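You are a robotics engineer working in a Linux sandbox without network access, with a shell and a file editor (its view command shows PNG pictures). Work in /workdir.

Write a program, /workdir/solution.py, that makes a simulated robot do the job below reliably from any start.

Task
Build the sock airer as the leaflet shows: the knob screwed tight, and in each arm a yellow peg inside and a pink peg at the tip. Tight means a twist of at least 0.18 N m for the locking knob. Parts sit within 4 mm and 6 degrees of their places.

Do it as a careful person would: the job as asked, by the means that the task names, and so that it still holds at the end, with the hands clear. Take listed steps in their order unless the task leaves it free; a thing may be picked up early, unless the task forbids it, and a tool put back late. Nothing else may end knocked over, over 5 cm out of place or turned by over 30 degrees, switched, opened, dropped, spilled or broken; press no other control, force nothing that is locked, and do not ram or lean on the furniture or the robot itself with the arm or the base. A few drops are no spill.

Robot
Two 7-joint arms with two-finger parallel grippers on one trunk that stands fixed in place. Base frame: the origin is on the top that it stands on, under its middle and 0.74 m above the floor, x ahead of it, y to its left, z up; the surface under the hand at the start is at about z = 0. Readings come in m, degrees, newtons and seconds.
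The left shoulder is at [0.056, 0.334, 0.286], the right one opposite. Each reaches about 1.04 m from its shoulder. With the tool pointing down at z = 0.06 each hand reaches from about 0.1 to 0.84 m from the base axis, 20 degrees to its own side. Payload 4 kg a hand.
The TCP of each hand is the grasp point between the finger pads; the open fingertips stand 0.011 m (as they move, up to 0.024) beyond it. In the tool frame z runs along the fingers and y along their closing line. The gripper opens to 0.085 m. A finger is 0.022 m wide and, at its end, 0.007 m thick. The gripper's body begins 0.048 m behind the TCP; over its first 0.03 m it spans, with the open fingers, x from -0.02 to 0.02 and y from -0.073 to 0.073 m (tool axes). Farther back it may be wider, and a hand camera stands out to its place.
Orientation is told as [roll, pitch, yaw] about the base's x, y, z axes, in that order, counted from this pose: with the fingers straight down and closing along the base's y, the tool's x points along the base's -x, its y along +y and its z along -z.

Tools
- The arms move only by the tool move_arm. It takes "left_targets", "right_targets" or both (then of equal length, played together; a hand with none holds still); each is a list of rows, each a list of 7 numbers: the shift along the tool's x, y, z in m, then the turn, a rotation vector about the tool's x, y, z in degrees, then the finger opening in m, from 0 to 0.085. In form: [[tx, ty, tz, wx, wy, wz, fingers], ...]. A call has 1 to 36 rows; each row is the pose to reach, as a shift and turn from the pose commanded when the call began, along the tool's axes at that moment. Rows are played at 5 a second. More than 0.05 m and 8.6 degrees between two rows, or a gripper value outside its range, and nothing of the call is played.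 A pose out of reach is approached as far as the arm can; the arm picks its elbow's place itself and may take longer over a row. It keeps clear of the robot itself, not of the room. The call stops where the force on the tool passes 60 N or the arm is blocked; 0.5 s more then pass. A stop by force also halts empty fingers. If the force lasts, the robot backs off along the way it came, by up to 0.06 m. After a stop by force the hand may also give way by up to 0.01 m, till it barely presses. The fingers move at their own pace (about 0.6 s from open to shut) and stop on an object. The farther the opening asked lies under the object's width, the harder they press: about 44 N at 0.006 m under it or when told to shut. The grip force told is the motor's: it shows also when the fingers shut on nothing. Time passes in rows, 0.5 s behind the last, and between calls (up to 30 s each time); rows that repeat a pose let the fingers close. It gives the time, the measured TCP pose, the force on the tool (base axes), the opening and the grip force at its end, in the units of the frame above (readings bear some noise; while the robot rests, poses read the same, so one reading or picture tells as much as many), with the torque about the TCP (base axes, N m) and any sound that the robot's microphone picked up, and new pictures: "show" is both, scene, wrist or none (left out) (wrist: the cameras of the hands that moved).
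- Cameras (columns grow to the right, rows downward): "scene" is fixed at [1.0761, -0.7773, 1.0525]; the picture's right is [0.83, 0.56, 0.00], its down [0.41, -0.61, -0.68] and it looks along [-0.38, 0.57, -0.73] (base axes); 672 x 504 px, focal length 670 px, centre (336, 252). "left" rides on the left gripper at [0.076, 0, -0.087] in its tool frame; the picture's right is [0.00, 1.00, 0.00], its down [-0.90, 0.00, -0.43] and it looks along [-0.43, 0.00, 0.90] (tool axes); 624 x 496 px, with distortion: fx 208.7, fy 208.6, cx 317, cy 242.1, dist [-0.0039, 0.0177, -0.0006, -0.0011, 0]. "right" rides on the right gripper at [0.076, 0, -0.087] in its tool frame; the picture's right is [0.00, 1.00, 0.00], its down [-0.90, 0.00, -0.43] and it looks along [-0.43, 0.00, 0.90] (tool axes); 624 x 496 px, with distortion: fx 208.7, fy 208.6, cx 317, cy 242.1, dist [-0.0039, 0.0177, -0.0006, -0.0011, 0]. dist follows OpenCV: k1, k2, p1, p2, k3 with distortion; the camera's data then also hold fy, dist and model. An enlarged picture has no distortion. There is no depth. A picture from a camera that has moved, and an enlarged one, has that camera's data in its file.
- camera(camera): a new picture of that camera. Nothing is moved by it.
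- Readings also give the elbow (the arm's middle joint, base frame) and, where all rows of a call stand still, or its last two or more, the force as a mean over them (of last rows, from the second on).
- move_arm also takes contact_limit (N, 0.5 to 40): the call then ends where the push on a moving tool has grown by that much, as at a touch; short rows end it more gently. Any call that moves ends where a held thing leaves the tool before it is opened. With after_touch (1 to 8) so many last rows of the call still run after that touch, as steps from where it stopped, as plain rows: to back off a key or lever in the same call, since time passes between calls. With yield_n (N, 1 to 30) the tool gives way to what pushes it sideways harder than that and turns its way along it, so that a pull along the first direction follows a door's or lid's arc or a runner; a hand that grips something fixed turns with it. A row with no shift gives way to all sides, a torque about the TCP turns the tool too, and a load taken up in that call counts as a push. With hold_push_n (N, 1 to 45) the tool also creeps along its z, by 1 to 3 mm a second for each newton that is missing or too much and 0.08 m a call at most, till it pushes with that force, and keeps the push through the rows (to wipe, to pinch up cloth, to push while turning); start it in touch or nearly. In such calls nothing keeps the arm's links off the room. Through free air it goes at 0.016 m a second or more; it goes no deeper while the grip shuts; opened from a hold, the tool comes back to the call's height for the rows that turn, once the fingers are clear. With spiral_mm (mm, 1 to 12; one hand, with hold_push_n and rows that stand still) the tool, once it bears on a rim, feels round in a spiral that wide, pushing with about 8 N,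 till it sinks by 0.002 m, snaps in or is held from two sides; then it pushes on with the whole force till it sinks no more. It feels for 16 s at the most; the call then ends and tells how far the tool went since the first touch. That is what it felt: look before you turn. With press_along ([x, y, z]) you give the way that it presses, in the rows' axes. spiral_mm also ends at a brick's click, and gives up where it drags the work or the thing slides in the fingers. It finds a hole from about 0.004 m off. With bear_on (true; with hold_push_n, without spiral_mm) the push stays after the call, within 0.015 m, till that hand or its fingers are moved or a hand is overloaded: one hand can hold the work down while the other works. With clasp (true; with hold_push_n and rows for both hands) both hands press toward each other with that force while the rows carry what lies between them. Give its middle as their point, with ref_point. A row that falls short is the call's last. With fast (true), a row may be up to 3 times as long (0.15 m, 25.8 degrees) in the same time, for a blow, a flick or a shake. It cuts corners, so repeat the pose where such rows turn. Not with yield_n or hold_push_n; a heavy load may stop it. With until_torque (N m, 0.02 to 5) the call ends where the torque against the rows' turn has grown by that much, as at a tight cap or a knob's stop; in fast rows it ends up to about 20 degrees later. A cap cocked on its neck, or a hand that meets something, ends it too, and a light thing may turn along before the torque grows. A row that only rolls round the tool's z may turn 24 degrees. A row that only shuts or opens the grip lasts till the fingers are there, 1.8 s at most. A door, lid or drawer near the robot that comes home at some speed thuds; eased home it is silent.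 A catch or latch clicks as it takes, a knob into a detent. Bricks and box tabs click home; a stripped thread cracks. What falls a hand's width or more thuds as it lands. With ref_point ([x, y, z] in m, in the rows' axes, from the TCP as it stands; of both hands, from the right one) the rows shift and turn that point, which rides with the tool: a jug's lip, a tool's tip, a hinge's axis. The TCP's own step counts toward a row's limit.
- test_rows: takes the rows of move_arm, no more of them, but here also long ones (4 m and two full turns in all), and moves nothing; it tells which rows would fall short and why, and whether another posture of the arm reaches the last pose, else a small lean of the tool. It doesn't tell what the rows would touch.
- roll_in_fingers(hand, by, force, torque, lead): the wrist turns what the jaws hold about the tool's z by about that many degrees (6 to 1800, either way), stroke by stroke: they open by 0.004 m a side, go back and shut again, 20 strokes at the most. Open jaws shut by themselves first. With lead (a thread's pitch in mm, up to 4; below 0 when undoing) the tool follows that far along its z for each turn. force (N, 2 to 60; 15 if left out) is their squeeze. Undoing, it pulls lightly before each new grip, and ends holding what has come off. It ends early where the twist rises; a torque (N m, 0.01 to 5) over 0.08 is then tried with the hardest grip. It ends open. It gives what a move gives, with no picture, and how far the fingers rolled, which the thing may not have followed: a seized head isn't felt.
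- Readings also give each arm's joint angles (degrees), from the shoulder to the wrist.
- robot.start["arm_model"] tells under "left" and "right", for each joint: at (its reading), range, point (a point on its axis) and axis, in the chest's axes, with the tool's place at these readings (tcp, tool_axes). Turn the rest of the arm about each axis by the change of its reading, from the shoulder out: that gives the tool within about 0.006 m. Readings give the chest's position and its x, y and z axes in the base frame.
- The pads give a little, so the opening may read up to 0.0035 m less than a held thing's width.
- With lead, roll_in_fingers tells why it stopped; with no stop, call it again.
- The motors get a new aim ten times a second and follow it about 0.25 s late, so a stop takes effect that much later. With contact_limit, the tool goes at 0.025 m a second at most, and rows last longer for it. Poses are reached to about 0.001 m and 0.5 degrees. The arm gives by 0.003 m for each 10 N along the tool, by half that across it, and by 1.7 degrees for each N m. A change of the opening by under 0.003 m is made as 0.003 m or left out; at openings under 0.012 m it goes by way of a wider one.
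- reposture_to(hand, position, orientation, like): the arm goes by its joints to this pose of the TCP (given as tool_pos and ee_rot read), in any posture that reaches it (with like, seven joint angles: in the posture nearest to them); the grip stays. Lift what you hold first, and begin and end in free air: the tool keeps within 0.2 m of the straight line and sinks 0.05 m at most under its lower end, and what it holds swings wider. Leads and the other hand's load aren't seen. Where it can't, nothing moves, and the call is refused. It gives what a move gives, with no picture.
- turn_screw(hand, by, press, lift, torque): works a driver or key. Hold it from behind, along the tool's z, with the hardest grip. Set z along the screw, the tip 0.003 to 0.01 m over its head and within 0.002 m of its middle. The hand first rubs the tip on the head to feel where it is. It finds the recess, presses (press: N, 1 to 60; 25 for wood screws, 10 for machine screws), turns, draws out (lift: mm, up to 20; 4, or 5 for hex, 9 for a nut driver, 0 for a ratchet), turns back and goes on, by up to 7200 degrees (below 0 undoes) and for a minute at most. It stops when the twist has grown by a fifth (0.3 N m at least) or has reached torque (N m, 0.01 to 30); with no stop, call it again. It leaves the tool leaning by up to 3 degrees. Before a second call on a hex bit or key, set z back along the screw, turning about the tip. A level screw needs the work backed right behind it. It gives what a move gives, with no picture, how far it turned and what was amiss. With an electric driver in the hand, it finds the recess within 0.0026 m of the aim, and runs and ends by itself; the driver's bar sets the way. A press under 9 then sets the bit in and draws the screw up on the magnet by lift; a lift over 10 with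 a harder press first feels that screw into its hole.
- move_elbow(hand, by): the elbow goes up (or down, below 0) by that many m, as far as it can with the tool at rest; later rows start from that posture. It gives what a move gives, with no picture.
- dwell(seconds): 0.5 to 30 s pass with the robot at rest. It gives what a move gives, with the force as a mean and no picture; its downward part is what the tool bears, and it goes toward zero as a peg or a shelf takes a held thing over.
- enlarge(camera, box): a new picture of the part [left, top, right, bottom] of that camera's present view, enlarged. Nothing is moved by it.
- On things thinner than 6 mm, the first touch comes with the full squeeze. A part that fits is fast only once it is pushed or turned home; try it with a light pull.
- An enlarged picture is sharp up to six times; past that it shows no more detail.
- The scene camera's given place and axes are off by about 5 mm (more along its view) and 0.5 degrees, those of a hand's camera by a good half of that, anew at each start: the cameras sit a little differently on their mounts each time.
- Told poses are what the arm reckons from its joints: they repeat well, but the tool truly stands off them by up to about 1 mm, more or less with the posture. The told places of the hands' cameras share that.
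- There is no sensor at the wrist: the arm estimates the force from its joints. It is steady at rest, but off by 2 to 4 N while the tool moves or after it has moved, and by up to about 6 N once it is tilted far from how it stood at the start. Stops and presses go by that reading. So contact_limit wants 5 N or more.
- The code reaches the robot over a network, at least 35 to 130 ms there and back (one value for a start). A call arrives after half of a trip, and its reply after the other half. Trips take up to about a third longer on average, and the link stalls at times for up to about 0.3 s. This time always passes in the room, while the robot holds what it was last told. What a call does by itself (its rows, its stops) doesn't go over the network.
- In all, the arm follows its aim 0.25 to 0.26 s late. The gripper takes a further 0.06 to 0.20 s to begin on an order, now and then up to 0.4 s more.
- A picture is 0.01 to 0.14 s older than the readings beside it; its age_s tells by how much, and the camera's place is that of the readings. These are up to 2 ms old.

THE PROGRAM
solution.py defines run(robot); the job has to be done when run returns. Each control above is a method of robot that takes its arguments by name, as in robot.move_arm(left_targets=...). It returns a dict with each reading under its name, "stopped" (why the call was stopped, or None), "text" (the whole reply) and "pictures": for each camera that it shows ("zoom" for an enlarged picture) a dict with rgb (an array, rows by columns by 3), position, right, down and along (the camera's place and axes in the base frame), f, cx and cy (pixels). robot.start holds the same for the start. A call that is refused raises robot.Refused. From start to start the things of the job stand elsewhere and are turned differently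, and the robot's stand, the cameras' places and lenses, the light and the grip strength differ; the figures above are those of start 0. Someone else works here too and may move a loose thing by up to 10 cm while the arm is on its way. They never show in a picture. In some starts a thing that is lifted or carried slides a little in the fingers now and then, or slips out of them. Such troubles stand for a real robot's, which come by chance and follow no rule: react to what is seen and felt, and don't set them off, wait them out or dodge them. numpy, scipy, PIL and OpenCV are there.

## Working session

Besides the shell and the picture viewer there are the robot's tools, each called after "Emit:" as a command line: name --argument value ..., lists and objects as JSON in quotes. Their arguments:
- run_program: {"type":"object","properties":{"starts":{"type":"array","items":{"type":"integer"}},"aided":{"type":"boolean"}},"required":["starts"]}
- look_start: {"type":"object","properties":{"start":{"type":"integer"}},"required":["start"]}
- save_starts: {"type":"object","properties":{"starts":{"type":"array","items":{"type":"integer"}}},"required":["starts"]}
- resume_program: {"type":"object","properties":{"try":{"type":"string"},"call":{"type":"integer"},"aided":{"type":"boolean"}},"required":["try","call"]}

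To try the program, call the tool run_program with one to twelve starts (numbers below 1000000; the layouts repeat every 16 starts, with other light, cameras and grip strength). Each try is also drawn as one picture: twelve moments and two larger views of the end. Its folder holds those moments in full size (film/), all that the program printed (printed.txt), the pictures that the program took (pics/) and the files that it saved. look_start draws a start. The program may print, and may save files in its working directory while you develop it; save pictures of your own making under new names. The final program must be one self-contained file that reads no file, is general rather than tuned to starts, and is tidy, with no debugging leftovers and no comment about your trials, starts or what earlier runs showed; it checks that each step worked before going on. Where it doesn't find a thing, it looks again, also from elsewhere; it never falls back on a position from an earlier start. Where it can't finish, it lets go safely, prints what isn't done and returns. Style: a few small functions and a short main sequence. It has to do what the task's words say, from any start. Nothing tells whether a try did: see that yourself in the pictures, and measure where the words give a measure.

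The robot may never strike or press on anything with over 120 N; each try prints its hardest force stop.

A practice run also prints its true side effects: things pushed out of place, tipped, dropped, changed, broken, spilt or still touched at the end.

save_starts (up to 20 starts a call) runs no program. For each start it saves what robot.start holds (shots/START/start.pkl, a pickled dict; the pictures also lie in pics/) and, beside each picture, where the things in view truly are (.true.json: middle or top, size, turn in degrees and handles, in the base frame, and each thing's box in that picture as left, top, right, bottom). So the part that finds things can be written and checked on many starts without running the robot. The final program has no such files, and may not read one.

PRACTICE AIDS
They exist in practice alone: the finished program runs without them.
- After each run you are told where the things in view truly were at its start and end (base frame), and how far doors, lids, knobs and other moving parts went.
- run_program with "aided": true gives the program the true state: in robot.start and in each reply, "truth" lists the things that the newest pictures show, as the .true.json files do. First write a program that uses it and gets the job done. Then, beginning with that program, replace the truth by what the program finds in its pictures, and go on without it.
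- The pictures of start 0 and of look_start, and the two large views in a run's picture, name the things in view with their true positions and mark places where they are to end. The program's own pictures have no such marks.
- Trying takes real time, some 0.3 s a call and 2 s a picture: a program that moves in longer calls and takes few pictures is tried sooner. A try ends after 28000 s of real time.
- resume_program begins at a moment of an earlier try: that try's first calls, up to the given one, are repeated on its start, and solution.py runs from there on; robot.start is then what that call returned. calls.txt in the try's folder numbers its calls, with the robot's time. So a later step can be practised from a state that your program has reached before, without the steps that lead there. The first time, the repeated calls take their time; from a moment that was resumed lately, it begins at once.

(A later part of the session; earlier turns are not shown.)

```bash
cd /workdir && cat src/50_search* src/60_plan*
```

```text
# ---------------------------------------------------------------- searching pictures for things

def outline(corners, step, closed=True):
    """For each side of a counter-clockwise polygon in mm: points along it, and the way that it faces."""
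    corners = np.array(corners, float)[:, :2]
    return [(np.linspace(a, b, 2 * int(np.ceil(np.linalg.norm(b - a) / step)) + 1)[1::2] * MM,
             np.degrees(np.arctan2(a[0] - b[0], b[1] - a[1])))
            for a, b in zip(corners, np.roll(corners, -1, axis=0)[:None if closed else -1])]


class Chart:
    """The views laid flat at one height: for 24 directions, how surely the tone falls that way in each cell."""

    def __init__(self, views, blocking, z, centre, half, cell, slack):
        x, y = (np.arange(c - h, c + h, cell) for c, h in zip(centre, half))
        self.cell, self.grid = cell, np.stack(np.broadcast_arrays(x[:, None], y, z), axis=2)
        total, weight = np.zeros((24, len(x), len(y)), np.float32), np.full((len(x), len(y)), 1e-3, np.float32)
        for view in views:
            uv = view.project(self.grid)
            free = view.shows(uv) * (1 - sample(view.cover([*view.hands, *blocking], 0.004).astype(np.float32), uv))
            free *= unit(view.eye - self.grid)[..., 2] ** 3
            tone = sample(view.tone, uv)
            fall = -cv2.Sobel(tone, -1, 0, 1) / 8, -cv2.Sobel(tone, -1, 1, 0) / 8
            size = np.hypot(*fall) + 1e-6
            sure = size ** 2 / (size ** 2 + 0.05 ** 2)
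            for k, angle in enumerate(np.radians(np.arange(0, 360, 15), dtype=np.float32)):
                aligned = ramp((fall[0] * np.cos(angle) + fall[1] * np.sin(angle)) / size, 0.88, 0.97)
                total[k] += free * cv2.dilate(sure * aligned, np.ones((slack, slack)))
            weight += free
        self.edges = total / weight

    def matches(self, sides, yaws, apart, count):
        """The places and turns at which an outline fits best, as (score, pose)."""
        pad = int(max(np.linalg.norm(points, axis=1).max() for points, _ in sides) / self.cell) + 2
        edges, (rows, columns) = np.pad(self.edges, ((0, 0), (pad, pad), (pad, pad))), self.edges.shape[1:]
        best, turned = np.zeros((2, rows, columns), np.float32)
        for yaw in yaws:
            score = 0
            for points, facing in sides:
                layer = edges[round((facing + yaw) / 15) % 24]
                cells = np.rint(points @ turn(Z, yaw)[:2, :2].T / self.cell).astype(int) + pad
                score = score + np.sqrt(sum(layer[i:i + rows, j:j + columns] for i, j in cells) / len(cells))
            turned[score > best] = yaw
            best = np.maximum(best, score)
        smooth, found = cv2.GaussianBlur(best, (0, 0), 1.2), []
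        for _ in range(count):
            at = np.unravel_index(smooth.argmax(), smooth.shape)
            found.append((best[at] / len(sides), upright(self.grid[at] * [1, 1, 0], turned[at])))
            smooth[np.linalg.norm(self.grid - self.grid[at], axis=2) < apart] = 0
        return found


Fixture = namedtuple("Fixture", "solid sides yaws flips")
FIXTURES = {
    "leaflet": Fixture(LEAFLET, outline([(-20, -212), (0, -210), (0, -70), (0, 70), (0, 210), (-20, 212)], 16, False),
                       range(-100, 101, 2), [0]),
    "stand": Fixture(STAND, outline(lathe((80, 0)), 30), [0], [0]),
    "peg tray": Fixture(PEG_TRAY, outline(rect(-138.5, 138.5, 113.5, 0), 25), range(0, 180, 2), [0, 180]),
    "arm tray": Fixture(ARM_TRAY, outline(rect(-148.5, 148.5, 98.5, 0), 25), range(0, 180, 2), [0, 180]),
}


def standing(mm, degrees):
    """Stiffness of the prior on a thing that stands on the table."""
    return spring((mm, mm, 0.3), (0.1, 0.1, degrees))


def find_fixture(fixture, chart, views, others):
    """The best fit of a fixture among the places where the chart shows its outline."""
    starts = [T @ upright((0, 0, 0), flip) for _, T in chart.matches(fixture.sides, fixture.yaws, 0.03, 3)
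              for flip in fixture.flips]
    return best_fit(Body(fixture.solid, starts[0]), starts, views, others, standing(10, 5), 6.0)


BAR_SIDES = outline([(-56, -8), (0, -8), (56, -8), (56, 8), (0, 8), (-56, 8)], 8)
UPRIGHT = np.array([turn(Z, yaw) for yaw in range(0, 180, 4)])
ATTITUDES = np.array([turn(Z, yaw) @ turn(Y, pitch) @ turn(Z, roll) for pitch in range(0, 181, 15)
                      for yaw in range(0, 360 if pitch % 180 else 1, 15) for roll in range(0, 180, 15)])


def blobs(view, colour, known):
    """The patches of a colour that no known body explains, each as its pixels, with their area in mm2."""
    labels, _ = ndimage.label(view.mask(colour) & ~view.cover([*view.hands, *known], 0.002))
    patches = [np.c_[x, y] for y, x in ndimage.value_indices(labels, ignore_value=0).values()]
    return [(uv, len(uv) / view.pixels_per_mm(view.ground(uv.mean(axis=0), 0.03)) ** 2) for uv in patches]


def sightings(kind, view, known, centre):
    """Rough poses at which a wide view may show a part of this kind, the likeliest first."""
    if kind.colour:
        least, most = (25, 2500) if kind.solid is PEG else (500, 12000)
        spots = [view.ground(uv.mean(axis=0), 0.03) for uv, area in blobs(view, kind.colour, known) if least < area < most]
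        spots = sorted(spots, key=lambda spot: np.linalg.norm(spot - centre))
        return [pose(spot) for spot in spots if np.linalg.norm(spot - centre) < 0.35]
    chart = Chart([view], known, 0.025, centre[:2], (0.3, 0.3), 0.0025, 5)
    return [shifted(T, Z * 0.025) for score, T in chart.matches(BAR_SIDES, range(0, 180, 3), 0.025, 10) if score > 0.6]


def along_ray(view, point, z):
    return view.ground(view.project(point), z)


def bar_guesses(view, rough, others):
    """Poses of an arm that is seen as a light bar: the best for either end first and for each face up."""
    lies = [*itertools.product((-30, 0, 30), (-25, 0, 25), [0.02]), (0, 0, 0.009), (0, 0, 0.033), (0, -12, 0.02), (0, 12, 0.02)]
    for end, face in itertools.product((0, 180), (0, 90, 180, 270)):
        slid = []
        for (roll, pitch, z), yaw in itertools.product(lies, (-4, 0, 4)):
            R = rough[:3, :3] @ turn(Z, end + yaw) @ turn(Y, pitch) @ turn(X, face + roll)
            slid += slide(Body(ARM, pose(along_ray(view, rough[:3, 3], z), R) @ pose((-0.0504, 0, -0.005))), view, others, 12.5)
        yield from (found.T for found in sorted(slid, key=lambda found: -found.evidence)[:3])


def patch_at(view, colour, point, others):
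    """The pixels of the patch of a colour that lies at a point."""
    patches = [uv for uv, area in blobs(view, colour, [body for body in others if body.colour == colour]) if area > 20]
    return min(patches, key=lambda uv: np.linalg.norm(uv - view.project(point), axis=1).min() - 0.1 * np.sqrt(len(uv)),
               default=np.zeros((0, 2)))


def patch_guesses(kind, view, patch, attitudes, count):
    """Poses of a part, in some of the given attitudes, whose outline would be like that of a patch."""
    sight = pointing(view.eye, view.rays(patch.mean(axis=0)))
    angles = np.radians(np.arange(0, 360, 15))
    ways = np.c_[np.cos(angles), np.sin(angles)]
    rays = view.rays(patch) @ sight[:3, :3]
    seen = ((rays[:, :2] / rays[:, 2:]) @ ways.T).max(axis=0)
    corners = kind.solid.corners[ConvexHull(kind.solid.corners).vertices] - kind.solid.middle
    turned = corners @ attitudes.transpose(0, 2, 1)
    model = (turned @ (sight[:3, :2] @ ways.T)).max(axis=1)
    resting = (0.004 - turned[..., 2].min(axis=1) - view.eye[2]) / sight[2, 2]
    distance = np.minimum(model.mean(axis=1) / seen.mean(), resting + 0.004)
    misfit = seen * distance[:, None] - model
    shift = misfit @ ways / (len(ways) / 2)
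    misfit = np.sqrt(np.mean((misfit - shift @ ways.T) ** 2, axis=1)) + 0.01 * np.abs(resting - distance)
    for _ in range(count):
        i = misfit.argmin()
        yield pose(apply(sight, np.r_[shift[i], distance[i]]), attitudes[i]) @ pose(-kind.solid.middle)
        for spin in kind.spins:
            misfit[np.einsum("nij,ij->n", attitudes, attitudes[i] @ spin[:3, :3]) > 1 + 2 * np.cos(np.radians(22))] = np.inf


def lying_guesses(peg, view, patch, others):
    """Poses of a peg that lies flat at a patch, for when a part of it is hidden."""
    slid = []
    for yaw, (roll, z) in itertools.product(range(0, 360, 10), ((0, 0.013), (90, 0.01))):
        R = turn(Z, yaw) @ turn(Y, 90) @ turn(Z, roll)
        slid += slide(peg.at(pose(view.ground(patch.mean(axis=0), z), R)), view, others, 12.5)
    slid = [found._replace(covered=coverage(peg.at(found.T), view, others)) for found in slid]
    return [found.T for found in sorted(slid, key=lambda found: -found.evidence)[:4]]


def resting_fit(part, view, others):
    """Fits a loose part, and again at the distance from the camera at which it rests on what lies beneath."""
    part = part.at(fit(part, [view], others, spring((4, 4, 8), 12, view.T[:3, :3]), 2.0).T)
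    ray = unit(part.middle - view.eye) * MM
    depth = min(range(-9, 10), key=lambda d: abs(clearance(part.at(shifted(part.T, d * ray)), others, 0.01)) / MM + 0.3 * abs(d))
    return fit(part.at(shifted(part.T, depth * ray)), [view], others, spring((4, 4, 1), 6, view.T[:3, :3]), 1.5)


def slot_fits(peg, view, patch, others):
    """The fit of a peg in the slot of the peg holder that its patch is seen at, if there is one."""
    head = view.ground(patch.mean(axis=0), (HOLDER_TOP + 8) * MM)
    slots = [tray.T @ upright(np.r_[slot, HOLDER_TOP] * MM, 90) for tray in others if tray.solid is PEG_TRAY for slot in SLOTS]
    return [refit(peg.at(T), view, others, spring((3, 3, 0.3), (1, 1, 5)), 5)
            for T in slots if np.linalg.norm(head - apply(T, Z * 0.008)) < 0.01]


def identify(kind, view, rough, others, likely=None):
    """The best fit of a part of this kind to what an enlarged view shows at a rough place or a likely pose."""
    def resting(starts):
        fits = (resting_fit(part.at(T), view, others) for T in starts)
        return [found for found in fits if clearance(part.at(found.T), others, 0) > (-0.006 if found.weakest > 0.75 else -0.004)
                and (kind.colour or found.seen > 140 and found.weakest > 0.42)]

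    def merit(found):
        flat, sunk = np.abs(found.T[2, :3]).max() > 0.99, -clearance(part.at(found.T), others, -MM)
        return found.evidence * found.score * (1.3 if flat else 1) * (1 - sunk / 0.015)

    part = Part(kind, rough)
    patch = patch_at(view, kind.colour, rough[:3, 3], others) if kind.colour else None
    if kind.colour and not len(patch):
        return Fit(rough)
    for found in slot_fits(part, view, patch, others) if kind.solid is PEG else ():
        if found.score > 0.42 and found.covered > 0.85:
            return found
    fits = [] if likely is None else resting([refit(part.at(likely), view, others, spring(4, 5), 6).T])
    if not any(found.score > 0.82 and found.covered > 0.9 for found in fits):
        fits += resting([*patch_guesses(kind, view, patch, UPRIGHT, 2), *patch_guesses(kind, view, patch, ATTITUDES, 12)]
                        if kind.colour else bar_guesses(view, rough, others))
        fits += resting(lying_guesses(part, view, patch, others) if kind.solid is PEG else ())
    return max(fits, key=merit, default=Fit(rough))
# ---------------------------------------------------------------- planning grips

HOVER, TIGHTEST, ROOMY = 0.06, 0.7 * MM, 4 * MM
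Fingers = namedtuple("Fingers", "cost opening")
Pickup = namedtuple("Pickup", "cost part hand grasp opening away")
Delivery = namedtuple("Delivery", "cost seat spin opening short")
Handover = namedtuple("Handover", "cost grasp opening release place")
Spot = namedtuple("Spot", "cost T")


def cheapest(bounds, option_at):
    """The cheapest option that holds up, given an array of lower bounds on the options' costs."""
    best = None
    for flat in np.argsort(bounds, axis=None):
        index = np.unravel_index(flat, bounds.shape)
        if bounds[index] >= (best.cost if best else np.inf):
            break
        option = option_at(*index)
        if option and (best is None or option.cost < best.cost):
            best = option
    return best


@lru_cache(maxsize=None)
def sound(kind, index):
    """Whether in one of a kind's grasps nothing but the pads touches the part."""
    grasp = kind.grasps[index]
    return clearance(Body(gripper(grasp.width + 2), pose(Z) @ grasp.T), [Body(kind.solid, pose(Z))], MM) > 0.2 * MM


def finger_room(T, width, part, others, spares=(14, 9, 5)):
    """The opening at which the fingers best get to a grip on a part and away again, if there is one."""
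    def least(opening, bodies, distances):
        return min(clearance(Body(gripper(min(opening, OPEN)), back(T, d)), bodies, ROOMY) for d in distances)

    shut, way, options = least(width, others, [0]), (0, 0.008, 0.018, 0.035, HOVER), []
    for spare in spares if shut > TIGHTEST else ():
        room = min(shut, least(width + spare, others, way))
        if room > TIGHTEST and least(width + spare, [part], way[1:4]) > TIGHTEST:
            options.append(Fingers(3 * ramp(-room, -ROOMY, -TIGHTEST) + ramp(-spare, -14, -5) ** 2 * 2, width + spare))
            if room == shut:
                break
    return min(options, default=None)


def exits(part, others):
    """The shifts after which a part can rise freely: none or, where something is over it, a little up and then aside."""
    def room(shift, body):
        return separation(part.at(shifted(part.T, shift)), [body], ROOMY)

    def keeps(body, shifts, distance):
        return all(room(shift, body) > min(distance, 1.3 * distance) - 0.5 * MM for shift in shifts)

    def free(lift, aside, margin):
        sliding, rising = np.linspace(lift, aside, 4), np.linspace(aside + Z * 0.004, aside + Z * 0.052, 9)
        return all(keeps(body, sliding, min(resting, 0)) and keeps(body, rising, min(max(resting, raised), margin))
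                   for body, resting, raised in near)

    near = [(body, room(0 * Z, body), room(Z * 0.004, body)) for body in others if separation(part, [body], 0.07) < 0.07]
    ways = [(Z * lift, turn(Z, way) @ (reach, 0, lift))
            for reach, lift in itertools.product((0.016, 0.032), (0.0015, 0.011)) for way in range(0, 360, 45)]
    for margin in (ROOMY, MM):
        if free(0 * Z, 0 * Z, margin):
            return [(0 * Z, 0 * Z)]
        if found := list(itertools.islice((way for way in ways if free(*way, margin)), 4)):
            return found
    return []


def way_out(T, width, part, shifts, others):
    """The poses by which a gripped part comes free: through one of its exits, up, and back. None if it is stuck."""
    hold = inverse(T) @ part.T
    for (lift, aside), rise in itertools.product(shifts, (0.04, 0.012)):
        rising = [shifted(T, aside + Z * rise * share) for share in (0, 0.15, 0.4, 1)]
        drawing = [back(rising[-1], HOVER * share) for share in (0.15, 0.4, 0.7, 1)]
        if (all(clearance(part.at(P @ hold), others, ROOMY) > TIGHTEST for P in drawing)
                and all(clearance(Body(gripper(width), P), others, ROOMY) > TIGHTEST for P in rising + drawing)):
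            return [shifted(T, lift), rising[0], rising[-1], drawing[-1]]
    return None


def turning_cost(T, poses):
    """A small cost for how far the tool has to turn from a pose to each of some others."""
    return np.arccos(np.clip((np.einsum("ij,nij->n", T[:3, :3], poses[:, :3, :3]) - 1) / 2, -1, 1)) / 6


def failure_cost(T, poses):
    """A cost for gripping near a pose at which a grip has failed, and more for gripping in the same way."""
    distance = np.linalg.norm(poses[:, :3, 3] - T[:3, 3], axis=1)
    alike = (poses[:, :3, 2] @ T[:3, 2] > 0.98) & (np.abs(poses[:, :3, 1] @ T[:3, 1]) > 0.95)
    return 1.0 * (distance < 0.03) + 3.0 * (alike & (distance < 0.015))


class Planner:
    """Chooses how parts of one kind get from where they lie to the free seats, the farthest seat first."""

    def __init__(self, room, kind):
        self.room, self.kind = room, kind
        source = np.mean([part.middle for part in room.lying(kind)] or [room.stand.middle], axis=0)
        shoulder = min((hand.kinematics.shoulder for hand in room.hands), key=lambda s: np.linalg.norm(s - source))
        seats = sorted(room.free_seats(kind), key=lambda seat: -np.linalg.norm(seat.T[:3, 3] - shoulder))
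        self.targets = [(seat, spin, 0.8 * rank) for rank, seat in enumerate(seats) for spin in kind.spins]
        self.deliveries = {}

    def delivery_bounds(self, hand, grips):
        """For tool poses in the part's frame, a lower bound on the cost of bringing it to each target."""
        return np.array([hand.kinematics.strain(seat.T @ spin @ grips) + rank for seat, spin, rank in self.targets]).T

    def delivery_to(self, hand, part, grip, width, seat, spin, cost=0.0):
        """How a part held in a grip goes into a seat: all the way or, a peg, nearly so."""
        others = self.room.obstacles(hand, part)
        for short in self.kind.shorts:
            placed = part.at(shifted(seat.T @ spin, Z * short))
            T = placed.T @ grip
            fingers = finger_room(T, width, placed, others)
            if (fingers and all(clearance(Body(gripper(width), shifted(T, Z * z)), others, ROOMY) > TIGHTEST for z in (0.015, 0.035))
                    and hand.reaches([shifted(T, Z * 0.07), T, back(T, HOVER)], others)):
                return Delivery(cost + fingers.cost + 300 * (short - self.kind.shorts[0]), seat, spin, fingers.opening, short)
        return None

    def delivery(self, hand, part, grip, width):
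        """The best way into any seat for a part held in a grip, if there is one."""
        bounds = self.delivery_bounds(hand, grip[None])[0]
        return cheapest(bounds, lambda i: self.delivery_to(hand, part, grip, width, *self.targets[i][:2], bounds[i]))

    def grasp_delivery(self, hand, part, index):
        if (hand, index) not in self.deliveries:
            grasp = self.kind.grasps[index]
            self.deliveries[hand, index] = self.delivery(hand, part, grasp.T, grasp.width)
        return self.deliveries[hand, index]

    def meeting(self, giver, part, given, taken):
        """A pose of the part high over the table at which both hands reach their grips on it."""
        apart = unit(taken[:3, 2] - given[:3, 2])
        between = unit(np.cross(apart, np.cross(taken[:3, 2] + given[:3, 2] + 0.01 * given[:3, 0], apart)))
        across = Y * np.sign(giver.kinematics.shoulder[1])
        R = np.c_[across, -Z, np.cross(across, -Z)] @ np.array([apart, between, np.cross(apart, between)])
        things = self.room.besides(part)
        for pitch, x, yaw, z in itertools.product((0, -30, 30, -60, 60), (0.5, 0.42), (0, -25, 25), (0.27, 0.36)):
            place = pose((x, 0, z), turn(Z, yaw) @ turn(Y, pitch) @ R) @ pose(-(given[:3, 3] + taken[:3, 3]) / 2)
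            bodies = []
            for hand, T in ((giver, place @ given), (giver.other, place @ taken)):
                q = next(hand.postures([T, back(T, HOVER)], things + bodies), None)
                if q is None or clearance(Body(gripper(OPEN), T), things, 0.04) < 0.03:
                    break
                bodies += [*hand.limbs(q), Body(gripper(OPEN), T)]
            else:
                return place
        return None

    def handover(self, giver, part, given, width):
        """How the other hand takes over a part that is held in a grip, in a way that suits a seat."""
        def option_at(index):
            grasp, aloft = self.kind.grasps[index], part.at(pose(Z))
            G, T = aloft.T @ given, aloft.T @ grasp.T
            taking = sound(self.kind, index) and finger_room(T, grasp.width, aloft, [Body(gripper(width), G)], (20, 14))
            giving = taking and finger_room(G, width, aloft, [Body(gripper(grasp.width), T)], (14, 9))
            delivery = giving and self.grasp_delivery(giver.other, part, index)
            place = self.meeting(giver, part, given, grasp.T) if delivery else None
            if place is not None:
                return Handover(grasp.cost + taking.cost + giving.cost + delivery.cost, grasp, taking.opening, giving.opening, place)
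            return None

        grips, costs = self.kind.grasp_table
        bounds = costs + self.delivery_bounds(giver.other, grips).min(axis=1)
        crowded = (grips[:, :3, 2] @ given[:3, 2] > 0.6) | (np.linalg.norm(grips[:, :3, 3] - given[:3, 3], axis=1) < 0.02)
        bounds[crowded] = np.inf
        bounds[bounds > np.sort(bounds)[min(250, len(bounds) - 1)]] = np.inf
        return cheapest(bounds + 0.7, option_at)

    def pickup(self, parts, stay=None):
        """The best grip on any of the parts; stay is a hand that hovers over one and should go on from there."""
        grips, costs = self.kind.grasp_table
        hands = self.room.hands
        reaching = np.array([[costs + hand.kinematics.strain(part.T @ grips) + 0.5 * (hand is not self.room.busy)
                              + turning_cost(hand.T, part.T @ grips) * (40 if hand is stay else 1) + 4 * (stay is hand.other)
                              + sum(failure_cost(T, part.T @ grips) for T in self.room.failed_grips)
                              for hand in hands] for part in parts])

        @lru_cache(maxsize=None)
        def exits_of(part):
            return exits(part, self.room.besides(part))

        @lru_cache(maxsize=None)
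        def lifting(p, h, g):
            part, hand, grasp = parts[p], hands[h], self.kind.grasps[g]
            T, others = part.T @ grasp.T, self.room.obstacles(hand, part)
            fingers = exits_of(part) and sound(self.kind, g) and finger_room(T, grasp.width, part, others)
            away = fingers and way_out(T, grasp.width, part, exits_of(part), others)
            if away and hand.reaches([back(T, HOVER), T, away[-1]], others):
                return Pickup(reaching[p, h, g] + fingers.cost, part, hand, grasp, fingers.opening, away)
            return None

        def direct(p, h, g):
            onward = lifting(p, h, g) and self.grasp_delivery(hands[h], parts[p], g)
            return onward and lifting(p, h, g)._replace(cost=lifting(p, h, g).cost + onward.cost)

        def passed(p, h, g):
            grasp = self.kind.grasps[g]
            if not lifting(p, h, g) or (p, h, grasp.family) in tried:
                return None
            tried.add((p, h, grasp.family))
            onward = self.handover(hands[h], parts[p], grasp.T, grasp.width)
            return onward and lifting(p, h, g)._replace(cost=lifting(p, h, g).cost + onward.cost + 4)

        tried = set()
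        best = cheapest(reaching + [self.delivery_bounds(hand, grips).min(axis=1) for hand in hands], direct)
        if best is None or best.cost > 9:
            bounds = reaching + 7
            other = cheapest(np.where(bounds < (best.cost if best else np.inf), bounds, np.inf), passed)
            best = min(filter(None, (best, other)), key=lambda option: option.cost, default=None)
        return best
```

```bash
cd /workdir && cat src/70_room*; cat exp/dbg.py; cat tr.sh
```

```text
# ---------------------------------------------------------------- what stands where

HOME, HOME_WHEN_DRIVEN, CROOKED = 2.0 * MM, 3.2 * MM, 2.5
TRAYS = {"arm tray": [ARMS], "peg tray": [HUBS, KNOBS, YELLOW_PEGS, PINK_PEGS]}


def credible(body, found):
    return found.score > (0.42 if body.solid is PEG else 0.55) and found.seen > 35


class Room:
    """The hands, and the things on the table as they were last seen."""

    def __init__(self, robot):
        readings = dict(robot.start)
        self.hands = left, right = Hand(robot, readings, "left"), Hand(robot, readings, "right")
        left.other, right.other, self.busy = right, left, left
        self.fixtures, self.loose, self.seats = {}, [], []
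        self.leads, self.failed_grips, self.surveys, self.stale = [], [], 0, True

    @property
    def stand(self):
        return self.fixtures["stand"]

    @property
    def things(self):
        return [*self.fixtures.values(), *self.loose, *self.seated(*KINDS)]

    def besides(self, *bodies):
        return [thing for thing in self.things if thing not in bodies]

    def obstacles(self, hand, part):
        """What a hand has to keep clear of while it handles a part."""
        return [*self.besides(part), *hand.other.parked_bodies, hand.column]

    def lying(self, kind):
        return [part for part in self.loose if part.kind is kind]

    def seated(self, *kinds):
        return [seat.part for seat in self.seats if seat.kind in kinds and seat.part]

    @contextlib.contextmanager
    def trying(self, grip):
        """Notes a grip as failed if the steps toward it run into trouble."""
        try:
            yield
        except Trouble:
            self.failed_grips.append(grip)
            raise

    def doubted(self, part):
        return sum(np.linalg.norm(T[:3, 3] - part.middle) < 0.03 for T in self.failed_grips) > 1

    def unseen(self, kind):
        """How many parts of a kind are neither on the airer nor known to lie somewhere."""
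        return kind.count - len(self.seated(kind)) - sum(not self.doubted(part) for part in self.lying(kind))

    def unfinished(self, kind):
        return kind.count - sum(seat.home for seat in self.seats if seat.kind is kind)

    def free_seats(self, kind):
        return [seat for seat in self.seats if seat.kind is kind and not seat.part]

    def add_seats(self, kind):
        """Notes the seats that the parts fitted so far offer to a kind."""
        if kind is HUBS or kind is KNOBS:
            self.seats.append(Seat(kind, self.stand, (0, 0, COLLAR_TOP + (HUB_HEIGHT + BAR_HEIGHT) * (kind is KNOBS))))
        elif kind is ARMS:
            self.seats += [Seat(kind, *self.seated(HUBS), (SOCKET_RADIUS, 0, HUB_HEIGHT), 60 * k) for k in range(6)]
        else:
            hole = INNER_HOLE if kind is YELLOW_PEGS else OUTER_HOLE
            self.seats += [Seat(kind, arm, (hole, 0, BAR_HEIGHT)) for arm in self.seated(ARMS)]

    def move(self, body, T):
        """Gives a body of the airer a new place and heading; what sits on it goes along."""
        T = levelled(T, body.T[2, 3])
        for seat in self.seats:
            if seat.holder is body and seat.part:
                self.move(seat.part, T @ inverse(body.T) @ seat.part.T)
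        body.T = T

    def go(self, hand, T, opening=None, onward=()):
        """Takes one hand to a pose, with the other out of its way."""
        hand.other.park(self.things)
        self.busy = hand
        hand.travel(T, self.things, opening, onward)

    def view_from(self, point, distance, choice=0, **options):
        """Brings a camera near a point, from another side for each choice, and gives its hand."""
        def handiness(hand):
            return bool(hand.held), abs(np.linalg.norm(hand.kinematics.shoulder - point) - 0.5)

        for hand in sorted(self.hands, key=handiness):
            vantages = list(itertools.islice(hand.vantages(point, distance, self.things, **options), 3 * choice + 1))
            if vantages:
                self.go(hand, vantages[-1], OPEN)
                return hand
        raise Trouble("no camera gets there")


def find_fixtures(room):
    """Looks over the whole table with both hands for the leaflet, the stand and the trays."""
    views, found = [], {}
    for stops in (((0, 0), (35, 0), (35, 25)), ((-30, 0), (15, 25), (55, 0))):
        for hand, stop in itertools.product(room.hands, stops):
            room.go(hand, hand.lookout(*stop))
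            views.append(hand.look())
        chart, found = Chart(views, (), 0.008, (0.45, 0), (0.48, 0.76), 0.004, 3), {}
        for name, fixture in FIXTURES.items():
            best = find_fixture(fixture, chart, views, [*found.values(), *room.seated(*KINDS)])
            if best.score > 0.35:
                found[name] = Body(fixture.solid, levelled(best.T, 0))
        if len(found) == len(FIXTURES):
            break
    moved = {name: body for name, body in found.items()
             if name not in room.fixtures or gap(body.T, room.fixtures[name].T)[0] > 0.008}
    if "stand" in moved and "stand" in room.fixtures:
        follow_stand(room, moved.pop("stand").T[:3, 3])
    room.fixtures.update(moved)
    if "stand" not in room.fixtures:
        raise Trouble("the stand is not to be seen")


def follow_stand(room, position):
    """Moves the airer to where its stand is now seen, and measures how it has turned."""
    def evidence(yaw):
        motion = room.stand.T @ upright((0, 0, 0), yaw) @ inverse(room.stand.T)
        return sum(found.evidence for part in room.seated(HUBS, ARMS) for found in slide(part.at(motion @ part.T), view, (), 2.5))

    room.move(room.stand, pose(position, room.stand.T[:3, :3]))
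    top = apply(room.stand.T, Z * 0.13)
    view = room.view_from(top, 0.26).look(top, 0.14)
    room.move(room.stand, refit(room.stand, view, room.seated(*KINDS), standing(5, 0.1), 8).T)
    room.move(room.stand, room.stand.T @ upright((0, 0, 0), max(sorted(range(-30, 30), key=abs), key=evidence)))


def measure_hexagon(room, views):
    """Turns the bare stand as its hexagon shows in the views."""
    T = room.stand.T
    starts = [T @ upright((0, 0, 0), yaw) for yaw in range(-30, 30, 10)]
    found = best_fit(Body(HEXAGON, T), starts, views, [Body(STUD, T), *room.loose], standing(1, 10), 1.0)
    if found.score > 0.5:
        room.move(room.stand, upright(T[:3, 3], yaw_of(found.T)))


def white_of(stand, views):
    """The colour that the stand's white foot has in the views, of brightness one."""
    points = apply(stand.T, lathe((35, 14), (50, 13), (65, 11)) * MM)
    colours = np.vstack([sample(view.image, view.project(points)[None])[0][
        view.shows(view.project(points)) & ~hidden(points, view.eye, view.hands, 0.005)] for view in views])
    colours = colours[(colours.max(axis=1) < 245) & (np.ptp(colours, axis=1) < 0.25 * colours.max(axis=1))]
    return np.median(colours / colours.mean(axis=1, keepdims=True), axis=0) if len(colours) > 10 else np.ones(3)


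def calibrate_camera(room, hand):
    """Measures the stand from three sides, and with it how the hand's camera sits and how it tints."""
    point, views, sides = apply(room.stand.T, Z * 0.125), [], []
    for apart in (0, 100, 100, 50, 50):
        vantages = (T for T in hand.vantages(point, 0.2, room.things) if all(gap(T, B)[1] > apart for B in sides))
        if len(sides) < 3 and (T := next(vantages, None)) is not None:
            room.go(hand, T)
            sides.append(T)
            views.append(hand.look(point, 0.06))
    if not views:
        raise Trouble("no camera gets to the stand")
    mount, T = calibrate(room.stand, views, spring((10, 10, 0.2), 0.05))
    if fit(room.stand.at(T), views, (), standing(0.1, 0.1), 0.4).score < 0.55:
        raise Trouble("the stand is not where it was")
    room.move(room.stand, T)
    hand.mount, hand.white, hand.calibrated = mount, white_of(room.stand, views), True
    measure_hexagon(room, views)


def explore(room, point, kinds, choice):
    """Looks at the table round a point and notes the parts of these kinds that are not yet known."""
    hand = room.view_from(point, 0.36, choice)
    wide = hand.look()
    for tray in (room.fixtures[name] for name in TRAYS if name in room.fixtures):
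        if np.linalg.norm(tray.middle - point) < 0.15:
            found = refit(tray, hand.look(tray.middle, 0.16), room.besides(tray), standing(5, 2), 8)
            tray.T = levelled(found.T, 0) if found.score > 0.35 else tray.T
    for kind in kinds:
        known = [body for body in room.things if body.solid is LEAFLET or getattr(body, "kind", None) is kind]
        for rough in sightings(kind, wide, known, point) if room.unseen(kind) > 0 else ():
            if room.unseen(kind) > 0:
                found = identify(kind, hand.look(rough[:3, 3], kind.solid.radius + 0.018), rough, room.things)
                part = Part(kind, found.T)
                if credible(part, found) and (kind.colour or found.score > 0.62):
                    room.loose.append(part)


def get_bearings(room):
    """Finds the fixtures, and at first also how the cameras sit."""
    room.stale = True
    find_fixtures(room)
    for hand in room.hands[::-1]:
        if not hand.calibrated:
            calibrate_camera(room, hand)


def survey(room, kind):
    """Finds the loose parts anew: in the trays, where they were last seen and, till one of a kind is found, all over."""
    leads, room.leads = room.leads + [(part.middle, part.kind) for part in room.loose], []
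    room.loose, choice, room.surveys, room.stale = [], room.surveys % 3, room.surveys + 1, False
    grid = np.array([(x, y, 0) for x in (0.22, 0.45, 0.68) for y in (-0.5, -0.25, 0, 0.25, 0.5)])
    last = next((point for point, other in leads if other is kind), room.stand.middle)
    grid = sorted([last * [1, 1, 0], *grid], key=lambda point: np.linalg.norm(point - last))
    places = [(room.fixtures[name].middle, kinds, False) for name, kinds in TRAYS.items() if name in room.fixtures]
    places += [(point * [1, 1, 0], [other], False) for point, other in leads] + [(point, [kind], True) for point in grid]
    visited = []
    for point, kinds, afield in places:
        kinds = [other for other in kinds if room.unseen(other) > 0
                 and not any(other in seen and np.linalg.norm(point - there) < 0.1 for there, seen in visited)]
        if kinds and not (afield and room.unseen(kind) < room.unfinished(kind)):
            visited.append((point, kinds))
            with contextlib.suppress(Trouble):
                explore(room, point, kinds, choice)


def measure_loose(room, hand, part):
    """Looks at a lying part from close by, unless the airer hides it from there."""
    view, others = hand.look(part.middle, part.solid.radius + 0.018), room.besides(part)
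    if fit(part, [view], others, spring(0.1, 0.1), 0.2).seen < 45:
        return
    found = identify(part.kind, view, upright(part.middle, yaw_of(part.T)), others, part.T)
    if not credible(part, found):
        raise Trouble(f"the {part.kind.name} is not where it was")
    part.T = found.T


def held_fit(part, tool, opening, view, others):
    """Fits a part in the fingers: as it was held or, where that fails to explain the view, slid and swung between the pads."""
    R, pads = tool[:3, :3], apply(tool, Z * (fingertip(opening) - 6) * MM)
    found = refit(part, view, others, spring((2, 1.5, 2), (1.5, 3, 1.5), R), 4)
    if found.score > (0.55 if part.colour else 0.7) and found.covered > 0.9:
        return found
    poses = [swung(part.T, pads, R[:, 1], way * angle) for way in (1, -1) for angle in range(6, 97, 6)]
    poses += [swung(part.T, part.middle, part.T[:3, 0], angle) for angle in (-28, 28) if part.kind is ARMS]
    moved = refit(part, view, others, spring((3, 1.5, 3), 3, R), 10, poses)
    return moved if moved.evidence > found.evidence + 4 else found


def measure_held(room, hand, looking=None):
    """Looks how the part sits in a hand's fingers, with that hand's camera or another's; tells whether it is seen there."""
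    part = hand.held
    view = (looking or hand).look(part.middle, part.solid.radius + 0.015)
    found = held_fit(part, hand.T, hand.opening, view, room.besides(part))
    seen = found.score > (0.45 if part.colour else 0.55) and found.covered > 0.8
    if seen:
        part.T = found.T
        hand.take(part)
    return seen


def swivels(body):
    """Other poses that an arm can take in its socket."""
    return [body.T @ upright((0, 0, 0), angle) for angle in (-7.5, -5, -2.5, 2.5, 5, 7.5) if body.solid is ARM]


def measure_seat(room, hand, seat):
    """Looks at the body that offers a seat; tells whether it was found about where it should be."""
    holder = seat.holder
    view = hand.look(seat.T[:3, 3] + Z * seat.kind.entry * (holder is room.stand), 0.035 if holder is room.stand else 0.05)
    stiffness = spring((2, 2, 0.7), (0.5, 0.5, 0.1 if holder is room.stand else 2))
    found = refit(holder, view, room.besides(holder), stiffness, 6, swivels(holder))
    if not credible(holder, found):
        return False
    T = upright(apply(found.T, seat.place[:3, 3]), yaw_of(found.T)) @ pose(-seat.place[:3, 3])
    room.move(room.stand, shifted(room.stand.T, T[:3, 3] - holder.T[:3, 3]))
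    room.move(holder, T)
    if seat.kind is HUBS and not seat.part:
        measure_hexagon(room, [view])
    return True


def seated_fit(part, home, view, others):
    """Fits a part that stands in its seat, at home or higher."""
    fits = []
    for height in np.arange(0, part.kind.entry, 0.008):
        start = shifted(home, Z * height)
        fits.append(refit(part.at(start), view, others, spring(4, (1.5, 2, 4), home[:3, :3]), 8, swivels(part.at(start))))
        if fits[-1].score > 0.75 and fits[-1].covered > 0.95:
            break
    return max(fits, key=lambda found: found.evidence)


def inspect(room, seat, hand=None):
    """Looks how a part sits in its seat, if need be from other sides, and notes whether it is home."""
    part, seat.home = seat.part, False
    for choice in range(3):
        hand = hand if hand and not choice else room.view_from(seat.T[:3, 3], 0.2, choice, pitches=(-25, -40))
        if choice:
            measure_seat(room, hand, seat)
        home = seat.T @ seat.offset(part.T).spin
        found = seated_fit(part, home, hand.look(part.middle, part.solid.radius + 0.015), room.besides(part))
        offset = seat.offset(found.T)
        if credible(part, found) and found.covered > 0.85 and offset.aside < 0.01 and offset.above > -0.005:
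            seat.home = offset.above < (HOME_WHEN_DRIVEN if seat.drives else HOME) and offset.angle < 10
            part.T = levelled(found.T, home[2, 3]) if seat.home else found.T
            return hand
    room.leads.append((part.middle, part.kind))
    seat.part, seat.drives = None, 0
    raise Trouble(f"the {part.kind.name} is not in its seat")


def review(room):
    """Looks down on the airer, notes how its arms stand and inspects every part that is not plainly there."""
    top = apply(room.stand.T, Z * 0.14)
    view, doubtful = room.view_from(top, 0.25).look(top, 0.135), []
    for seat in room.seats:
        if seat.part and seat.kind is not HUBS:
            found = refit(seat.part, view, room.besides(seat.part), spring((3, 3, 1), (1, 3, 3)), 6, swivels(seat.part))
            if not credible(seat.part, found):
                doubtful.append(seat)
            elif seat.kind is ARMS:
                room.move(seat.part, found.T)
            else:
                seat.part.T = levelled(found.T, seat.part.T[2, 3])
    for seat in doubtful:
        inspect(room, seat)


def crooked_arms(room):
    """The arms' seats in which the arm has swung from the way that the others show, each with the pose that it should have."""
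    seats = [seat for seat in room.seats if seat.kind is ARMS]
    angles = np.array([yaw_of(inverse(seat.T) @ seat.part.T) for seat in seats])
    return [(seat, seat.part.T @ upright((0, 0, 0), -angle))
            for seat, angle in zip(seats, angles - np.median(angles)) if abs(angle) > CROOKED]
import pickle,time,sys
np.set_printoptions(precision=2,suppress=True,linewidth=200)
LOG=[]; OUT=open('trace.txt','w'); CLOCK=[0,time.time()]
_print=print
def say(*a): _print(f'{CLOCK[0]:6.1f}/{time.time()-CLOCK[1]:4.0f}',*a,file=OUT,flush=True)
def show6(x): return np.round(x*[1e3,1e3,1e3,57.3,57.3,57.3],1)
NAMES={id(v):k for k,v in dict(STAND=STAND,HEXAGON=HEXAGON,STUD=STUD,HUB=HUB,ARM=ARM,KNOB=KNOB,PEG=PEG,PEG_TRAY=PEG_TRAY,ARM_TRAY=ARM_TRAY,LEAFLET=LEAFLET,COLUMN=COLUMN,UPPER_ARM=UPPER_ARM,FOREARM=FOREARM).items()}
def pack(bodies): return [(NAMES[id(b.solid)],b.T.copy(),b.colour) for b in bodies if id(b.solid) in NAMES]
def where(T): return f"p={np.round(T[:3,3]*1e3,1)} yaw={yaw_of(T):.1f} tilt={tilt_of(T):.1f}"
def caller(n=2):
    f=sys._getframe(n); names=[]
    while f and len(names)<2:
        if f.f_code.co_name not in('inner','best_fit','refit','<genexpr>','<listcomp>','<lambda>','line','play') and not f.f_code.co_name.startswith('_'): names.append(f.f_code.co_name)
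        f=f.f_back
    return '<'.join(names)
_call=Hand.call; NCALL=[0]
def _call2(self,control,**k):
    r=_call(self,control,**k); CLOCK[0]=r.get('time',CLOCK[0]); NCALL[0]+=1
    if control!='enlarge':
        rows=k.get(self.side+'_targets',[])
        say(f"   c{NCALL[0]} {self.side[0]} {control if not rows else len(rows)} {caller()} p={np.round(self.T[:3,3]*1e3,1)} F={self.read('wrist_force')} op={self.read('opening')*1e3:.1f}",self.read('joint angles').round() if len(rows)>5 or not rows else '',(r['stopped'] or '')[:130],*[l[:200] for l in r['text'].split('\n') if l.split(':')[0] not in r and 'mean' not in l and 'stopped' not in l][:2])
    return r
Hand.call=_call2
_look=Hand.look
def _look2(self,point=None,radius=1.0):
    v=_look(self,point,radius); p=dict(self.readings['pictures']['zoom']); p['rgb']=cv2.imencode('.jpg',p['rgb'],[1,93,cv2.IMWRITE_JPEG_SAMPLING_FACTOR,cv2.IMWRITE_JPEG_SAMPLING_FACTOR_444])[1]
    v.entry=dict(tag=f'v{len(LOG)}',why=caller(),pic=p,mount=self.mount,white=self.white,side=self.side,hands=[(x.T,x.opening*MM) for x in (self,self.other)],point=point,things=pack(ROOM[0].things),bodies=[],fits=[]); LOG.append(v.entry)
    tr=self.readings.get('truth'); v.entry['truth']=tr
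    if tr and point is not None and v.entry['why'].startswith(('inspect','measure_loose')):
        try:
            things=tr if isinstance(tr,list) else tr['things']; t=min(things,key=lambda t:np.linalg.norm(np.array(t['centre'])-point))
            say('  truth',t['name'],t['centre'],t['yaw'],t['tilt'],t['foot_top_z'])
        except Exception as x: say('  truth?',repr(x),str(tr)[:200])
    return v
Hand.look=_look2
DEPTH=[0]
def _wrap(name):
    fn=globals()[name]
    def inner(body,*a,**k):
        DEPTH[0]+=1; t=time.time()
        try: f=fn(body,*a,**k)
        finally: DEPTH[0]-=1
        if not DEPTH[0]:
            views=[x for y in a for x in (y if isinstance(y,list) else [y]) if isinstance(x,View)]
            e=views[0].entry; e['bodies']+=pack([body.at(f.T)]); e['fits'].append((body.T.copy(),f.score,f.seen))
            say(f" fit {e['tag']} {caller()} {body.colour or ''}{NAMES[id(body.solid)]} {where(f.T)} score={f.score:.2f} seen={f.seen:.0f} cov={f.covered:.2f} d={show6(difference(f.T,body.T))} {time.time()-t:.1f}s")
        return f
    globals()[name]=inner
for _n in('fit','best_fit','refit'):
    if _n in globals(): _wrap(_n)
_identify=identify
def identify(kind,view,rough,others,likely=None):
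    DEPTH[0]+=1; t=time.time()
    try: f=_identify(kind,view,rough,others,likely)
    finally: DEPTH[0]-=1
    e=view.entry; e['bodies']+=pack([Part(kind,f.T)]); e['fits'].append((rough,f.score,f.seen)); e['likely']=likely
    say(f" idn {e['tag']} {caller()} {kind.name} {where(f.T)} score={f.score:.2f} seen={f.seen:.0f} cov={f.covered:.2f}", '' if likely is None else f'd={show6(difference(f.T,likely))}',f"{time.time()-t:.1f}s")
    return f
def _step(name,owner=None):
    fn=getattr(owner,name) if owner else globals()[name]
    def inner(*a,**k):
        if not owner: say('>>',name,*[x.side if isinstance(x,Hand) else x.name if isinstance(x,Kind) else x.kind.name if isinstance(x,Seat) else '' for x in a])
        t=time.time(); r=fn(*a,**k)
        if owner: say('  plan',name,r and {k:(round(float(v),3) if isinstance(v,float) else v.side if isinstance(v,Hand) else (v.family,v.width) if isinstance(v,Grasp) else np.round(v.T[:3,3]*1e3) if isinstance(v,(Seat,Body)) else v if isinstance(v,int) else '') for k,v in r._asdict().items() if k not in('away','spin','place')},f'{time.time()-t:.1f}s')
        elif name in('enter','screw','push','withdraw'): say('<<',name,r)
        elif name=='inspect': say('<< inspect home',a[1].home)
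        return r
    setattr(owner,name,inner) if owner else globals().__setitem__(name,inner)
for _n in 'survey pick_up pass_over put_down enter push withdraw screw insert leave_in_seat drive_home straighten review inspect follow_stand take_stock explore'.split(): _step(_n)
for _n in ('pickup','handover'): _step(_n,Planner)
TROUBLES=[]
def print(*a):
    say('!!',*a); TROUBLES.append(f"{CLOCK[0]:.0f}:"+' '.join(map(str,a)).replace('Looking again: ','').replace('the ','')); save()
    if len(TROUBLES)>MAXT: raise KeyboardInterrupt
MAXT=8
_run=run
def run(robot):
    import traceback
    try: _run(robot)
    except KeyboardInterrupt: pass
    except Exception: say(traceback.format_exc()); _print(traceback.format_exc()[-600:])
    finally:
        save(); _print(' | '.join(TROUBLES),f'real {time.time()-CLOCK[1]:.0f}s')
ROOM=[None]; _init=Room.__init__
def _init2(self,robot): _init(self,robot); ROOM[0]=self
Room.__init__=_init2
def save():
    room=ROOM[0]; pickle.dump(LOG,open('log.pkl','wb'))
    pickle.dump(dict(things=pack(room.things),mounts=[h.mount for h in room.hands],start={k:v for k,v in room.hands[0].robot.start.items() if k!='truth'}),open('room.pkl','wb'))
#!/bin/bash
# tr.sh run t0 t1 [c]: trace between two times; c keeps the calls
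f=$(ls -d /workdir/runs/$1*)/trace.txt
awk -F/ -v a=$2 -v b=$3 '$1+0>=a && $1+0<=b' $f | { if [ -z "$4" ]; then grep -v "   c[0-9]"; else cat; fi; } | grep -v "find_fixture<" | sed -E 's#/ *[0-9]+ # #; s/ +/ /g; s/ [0-9.]+s$//; s/score=//; s/seen=//' | cut -c1-${W:-170}
```

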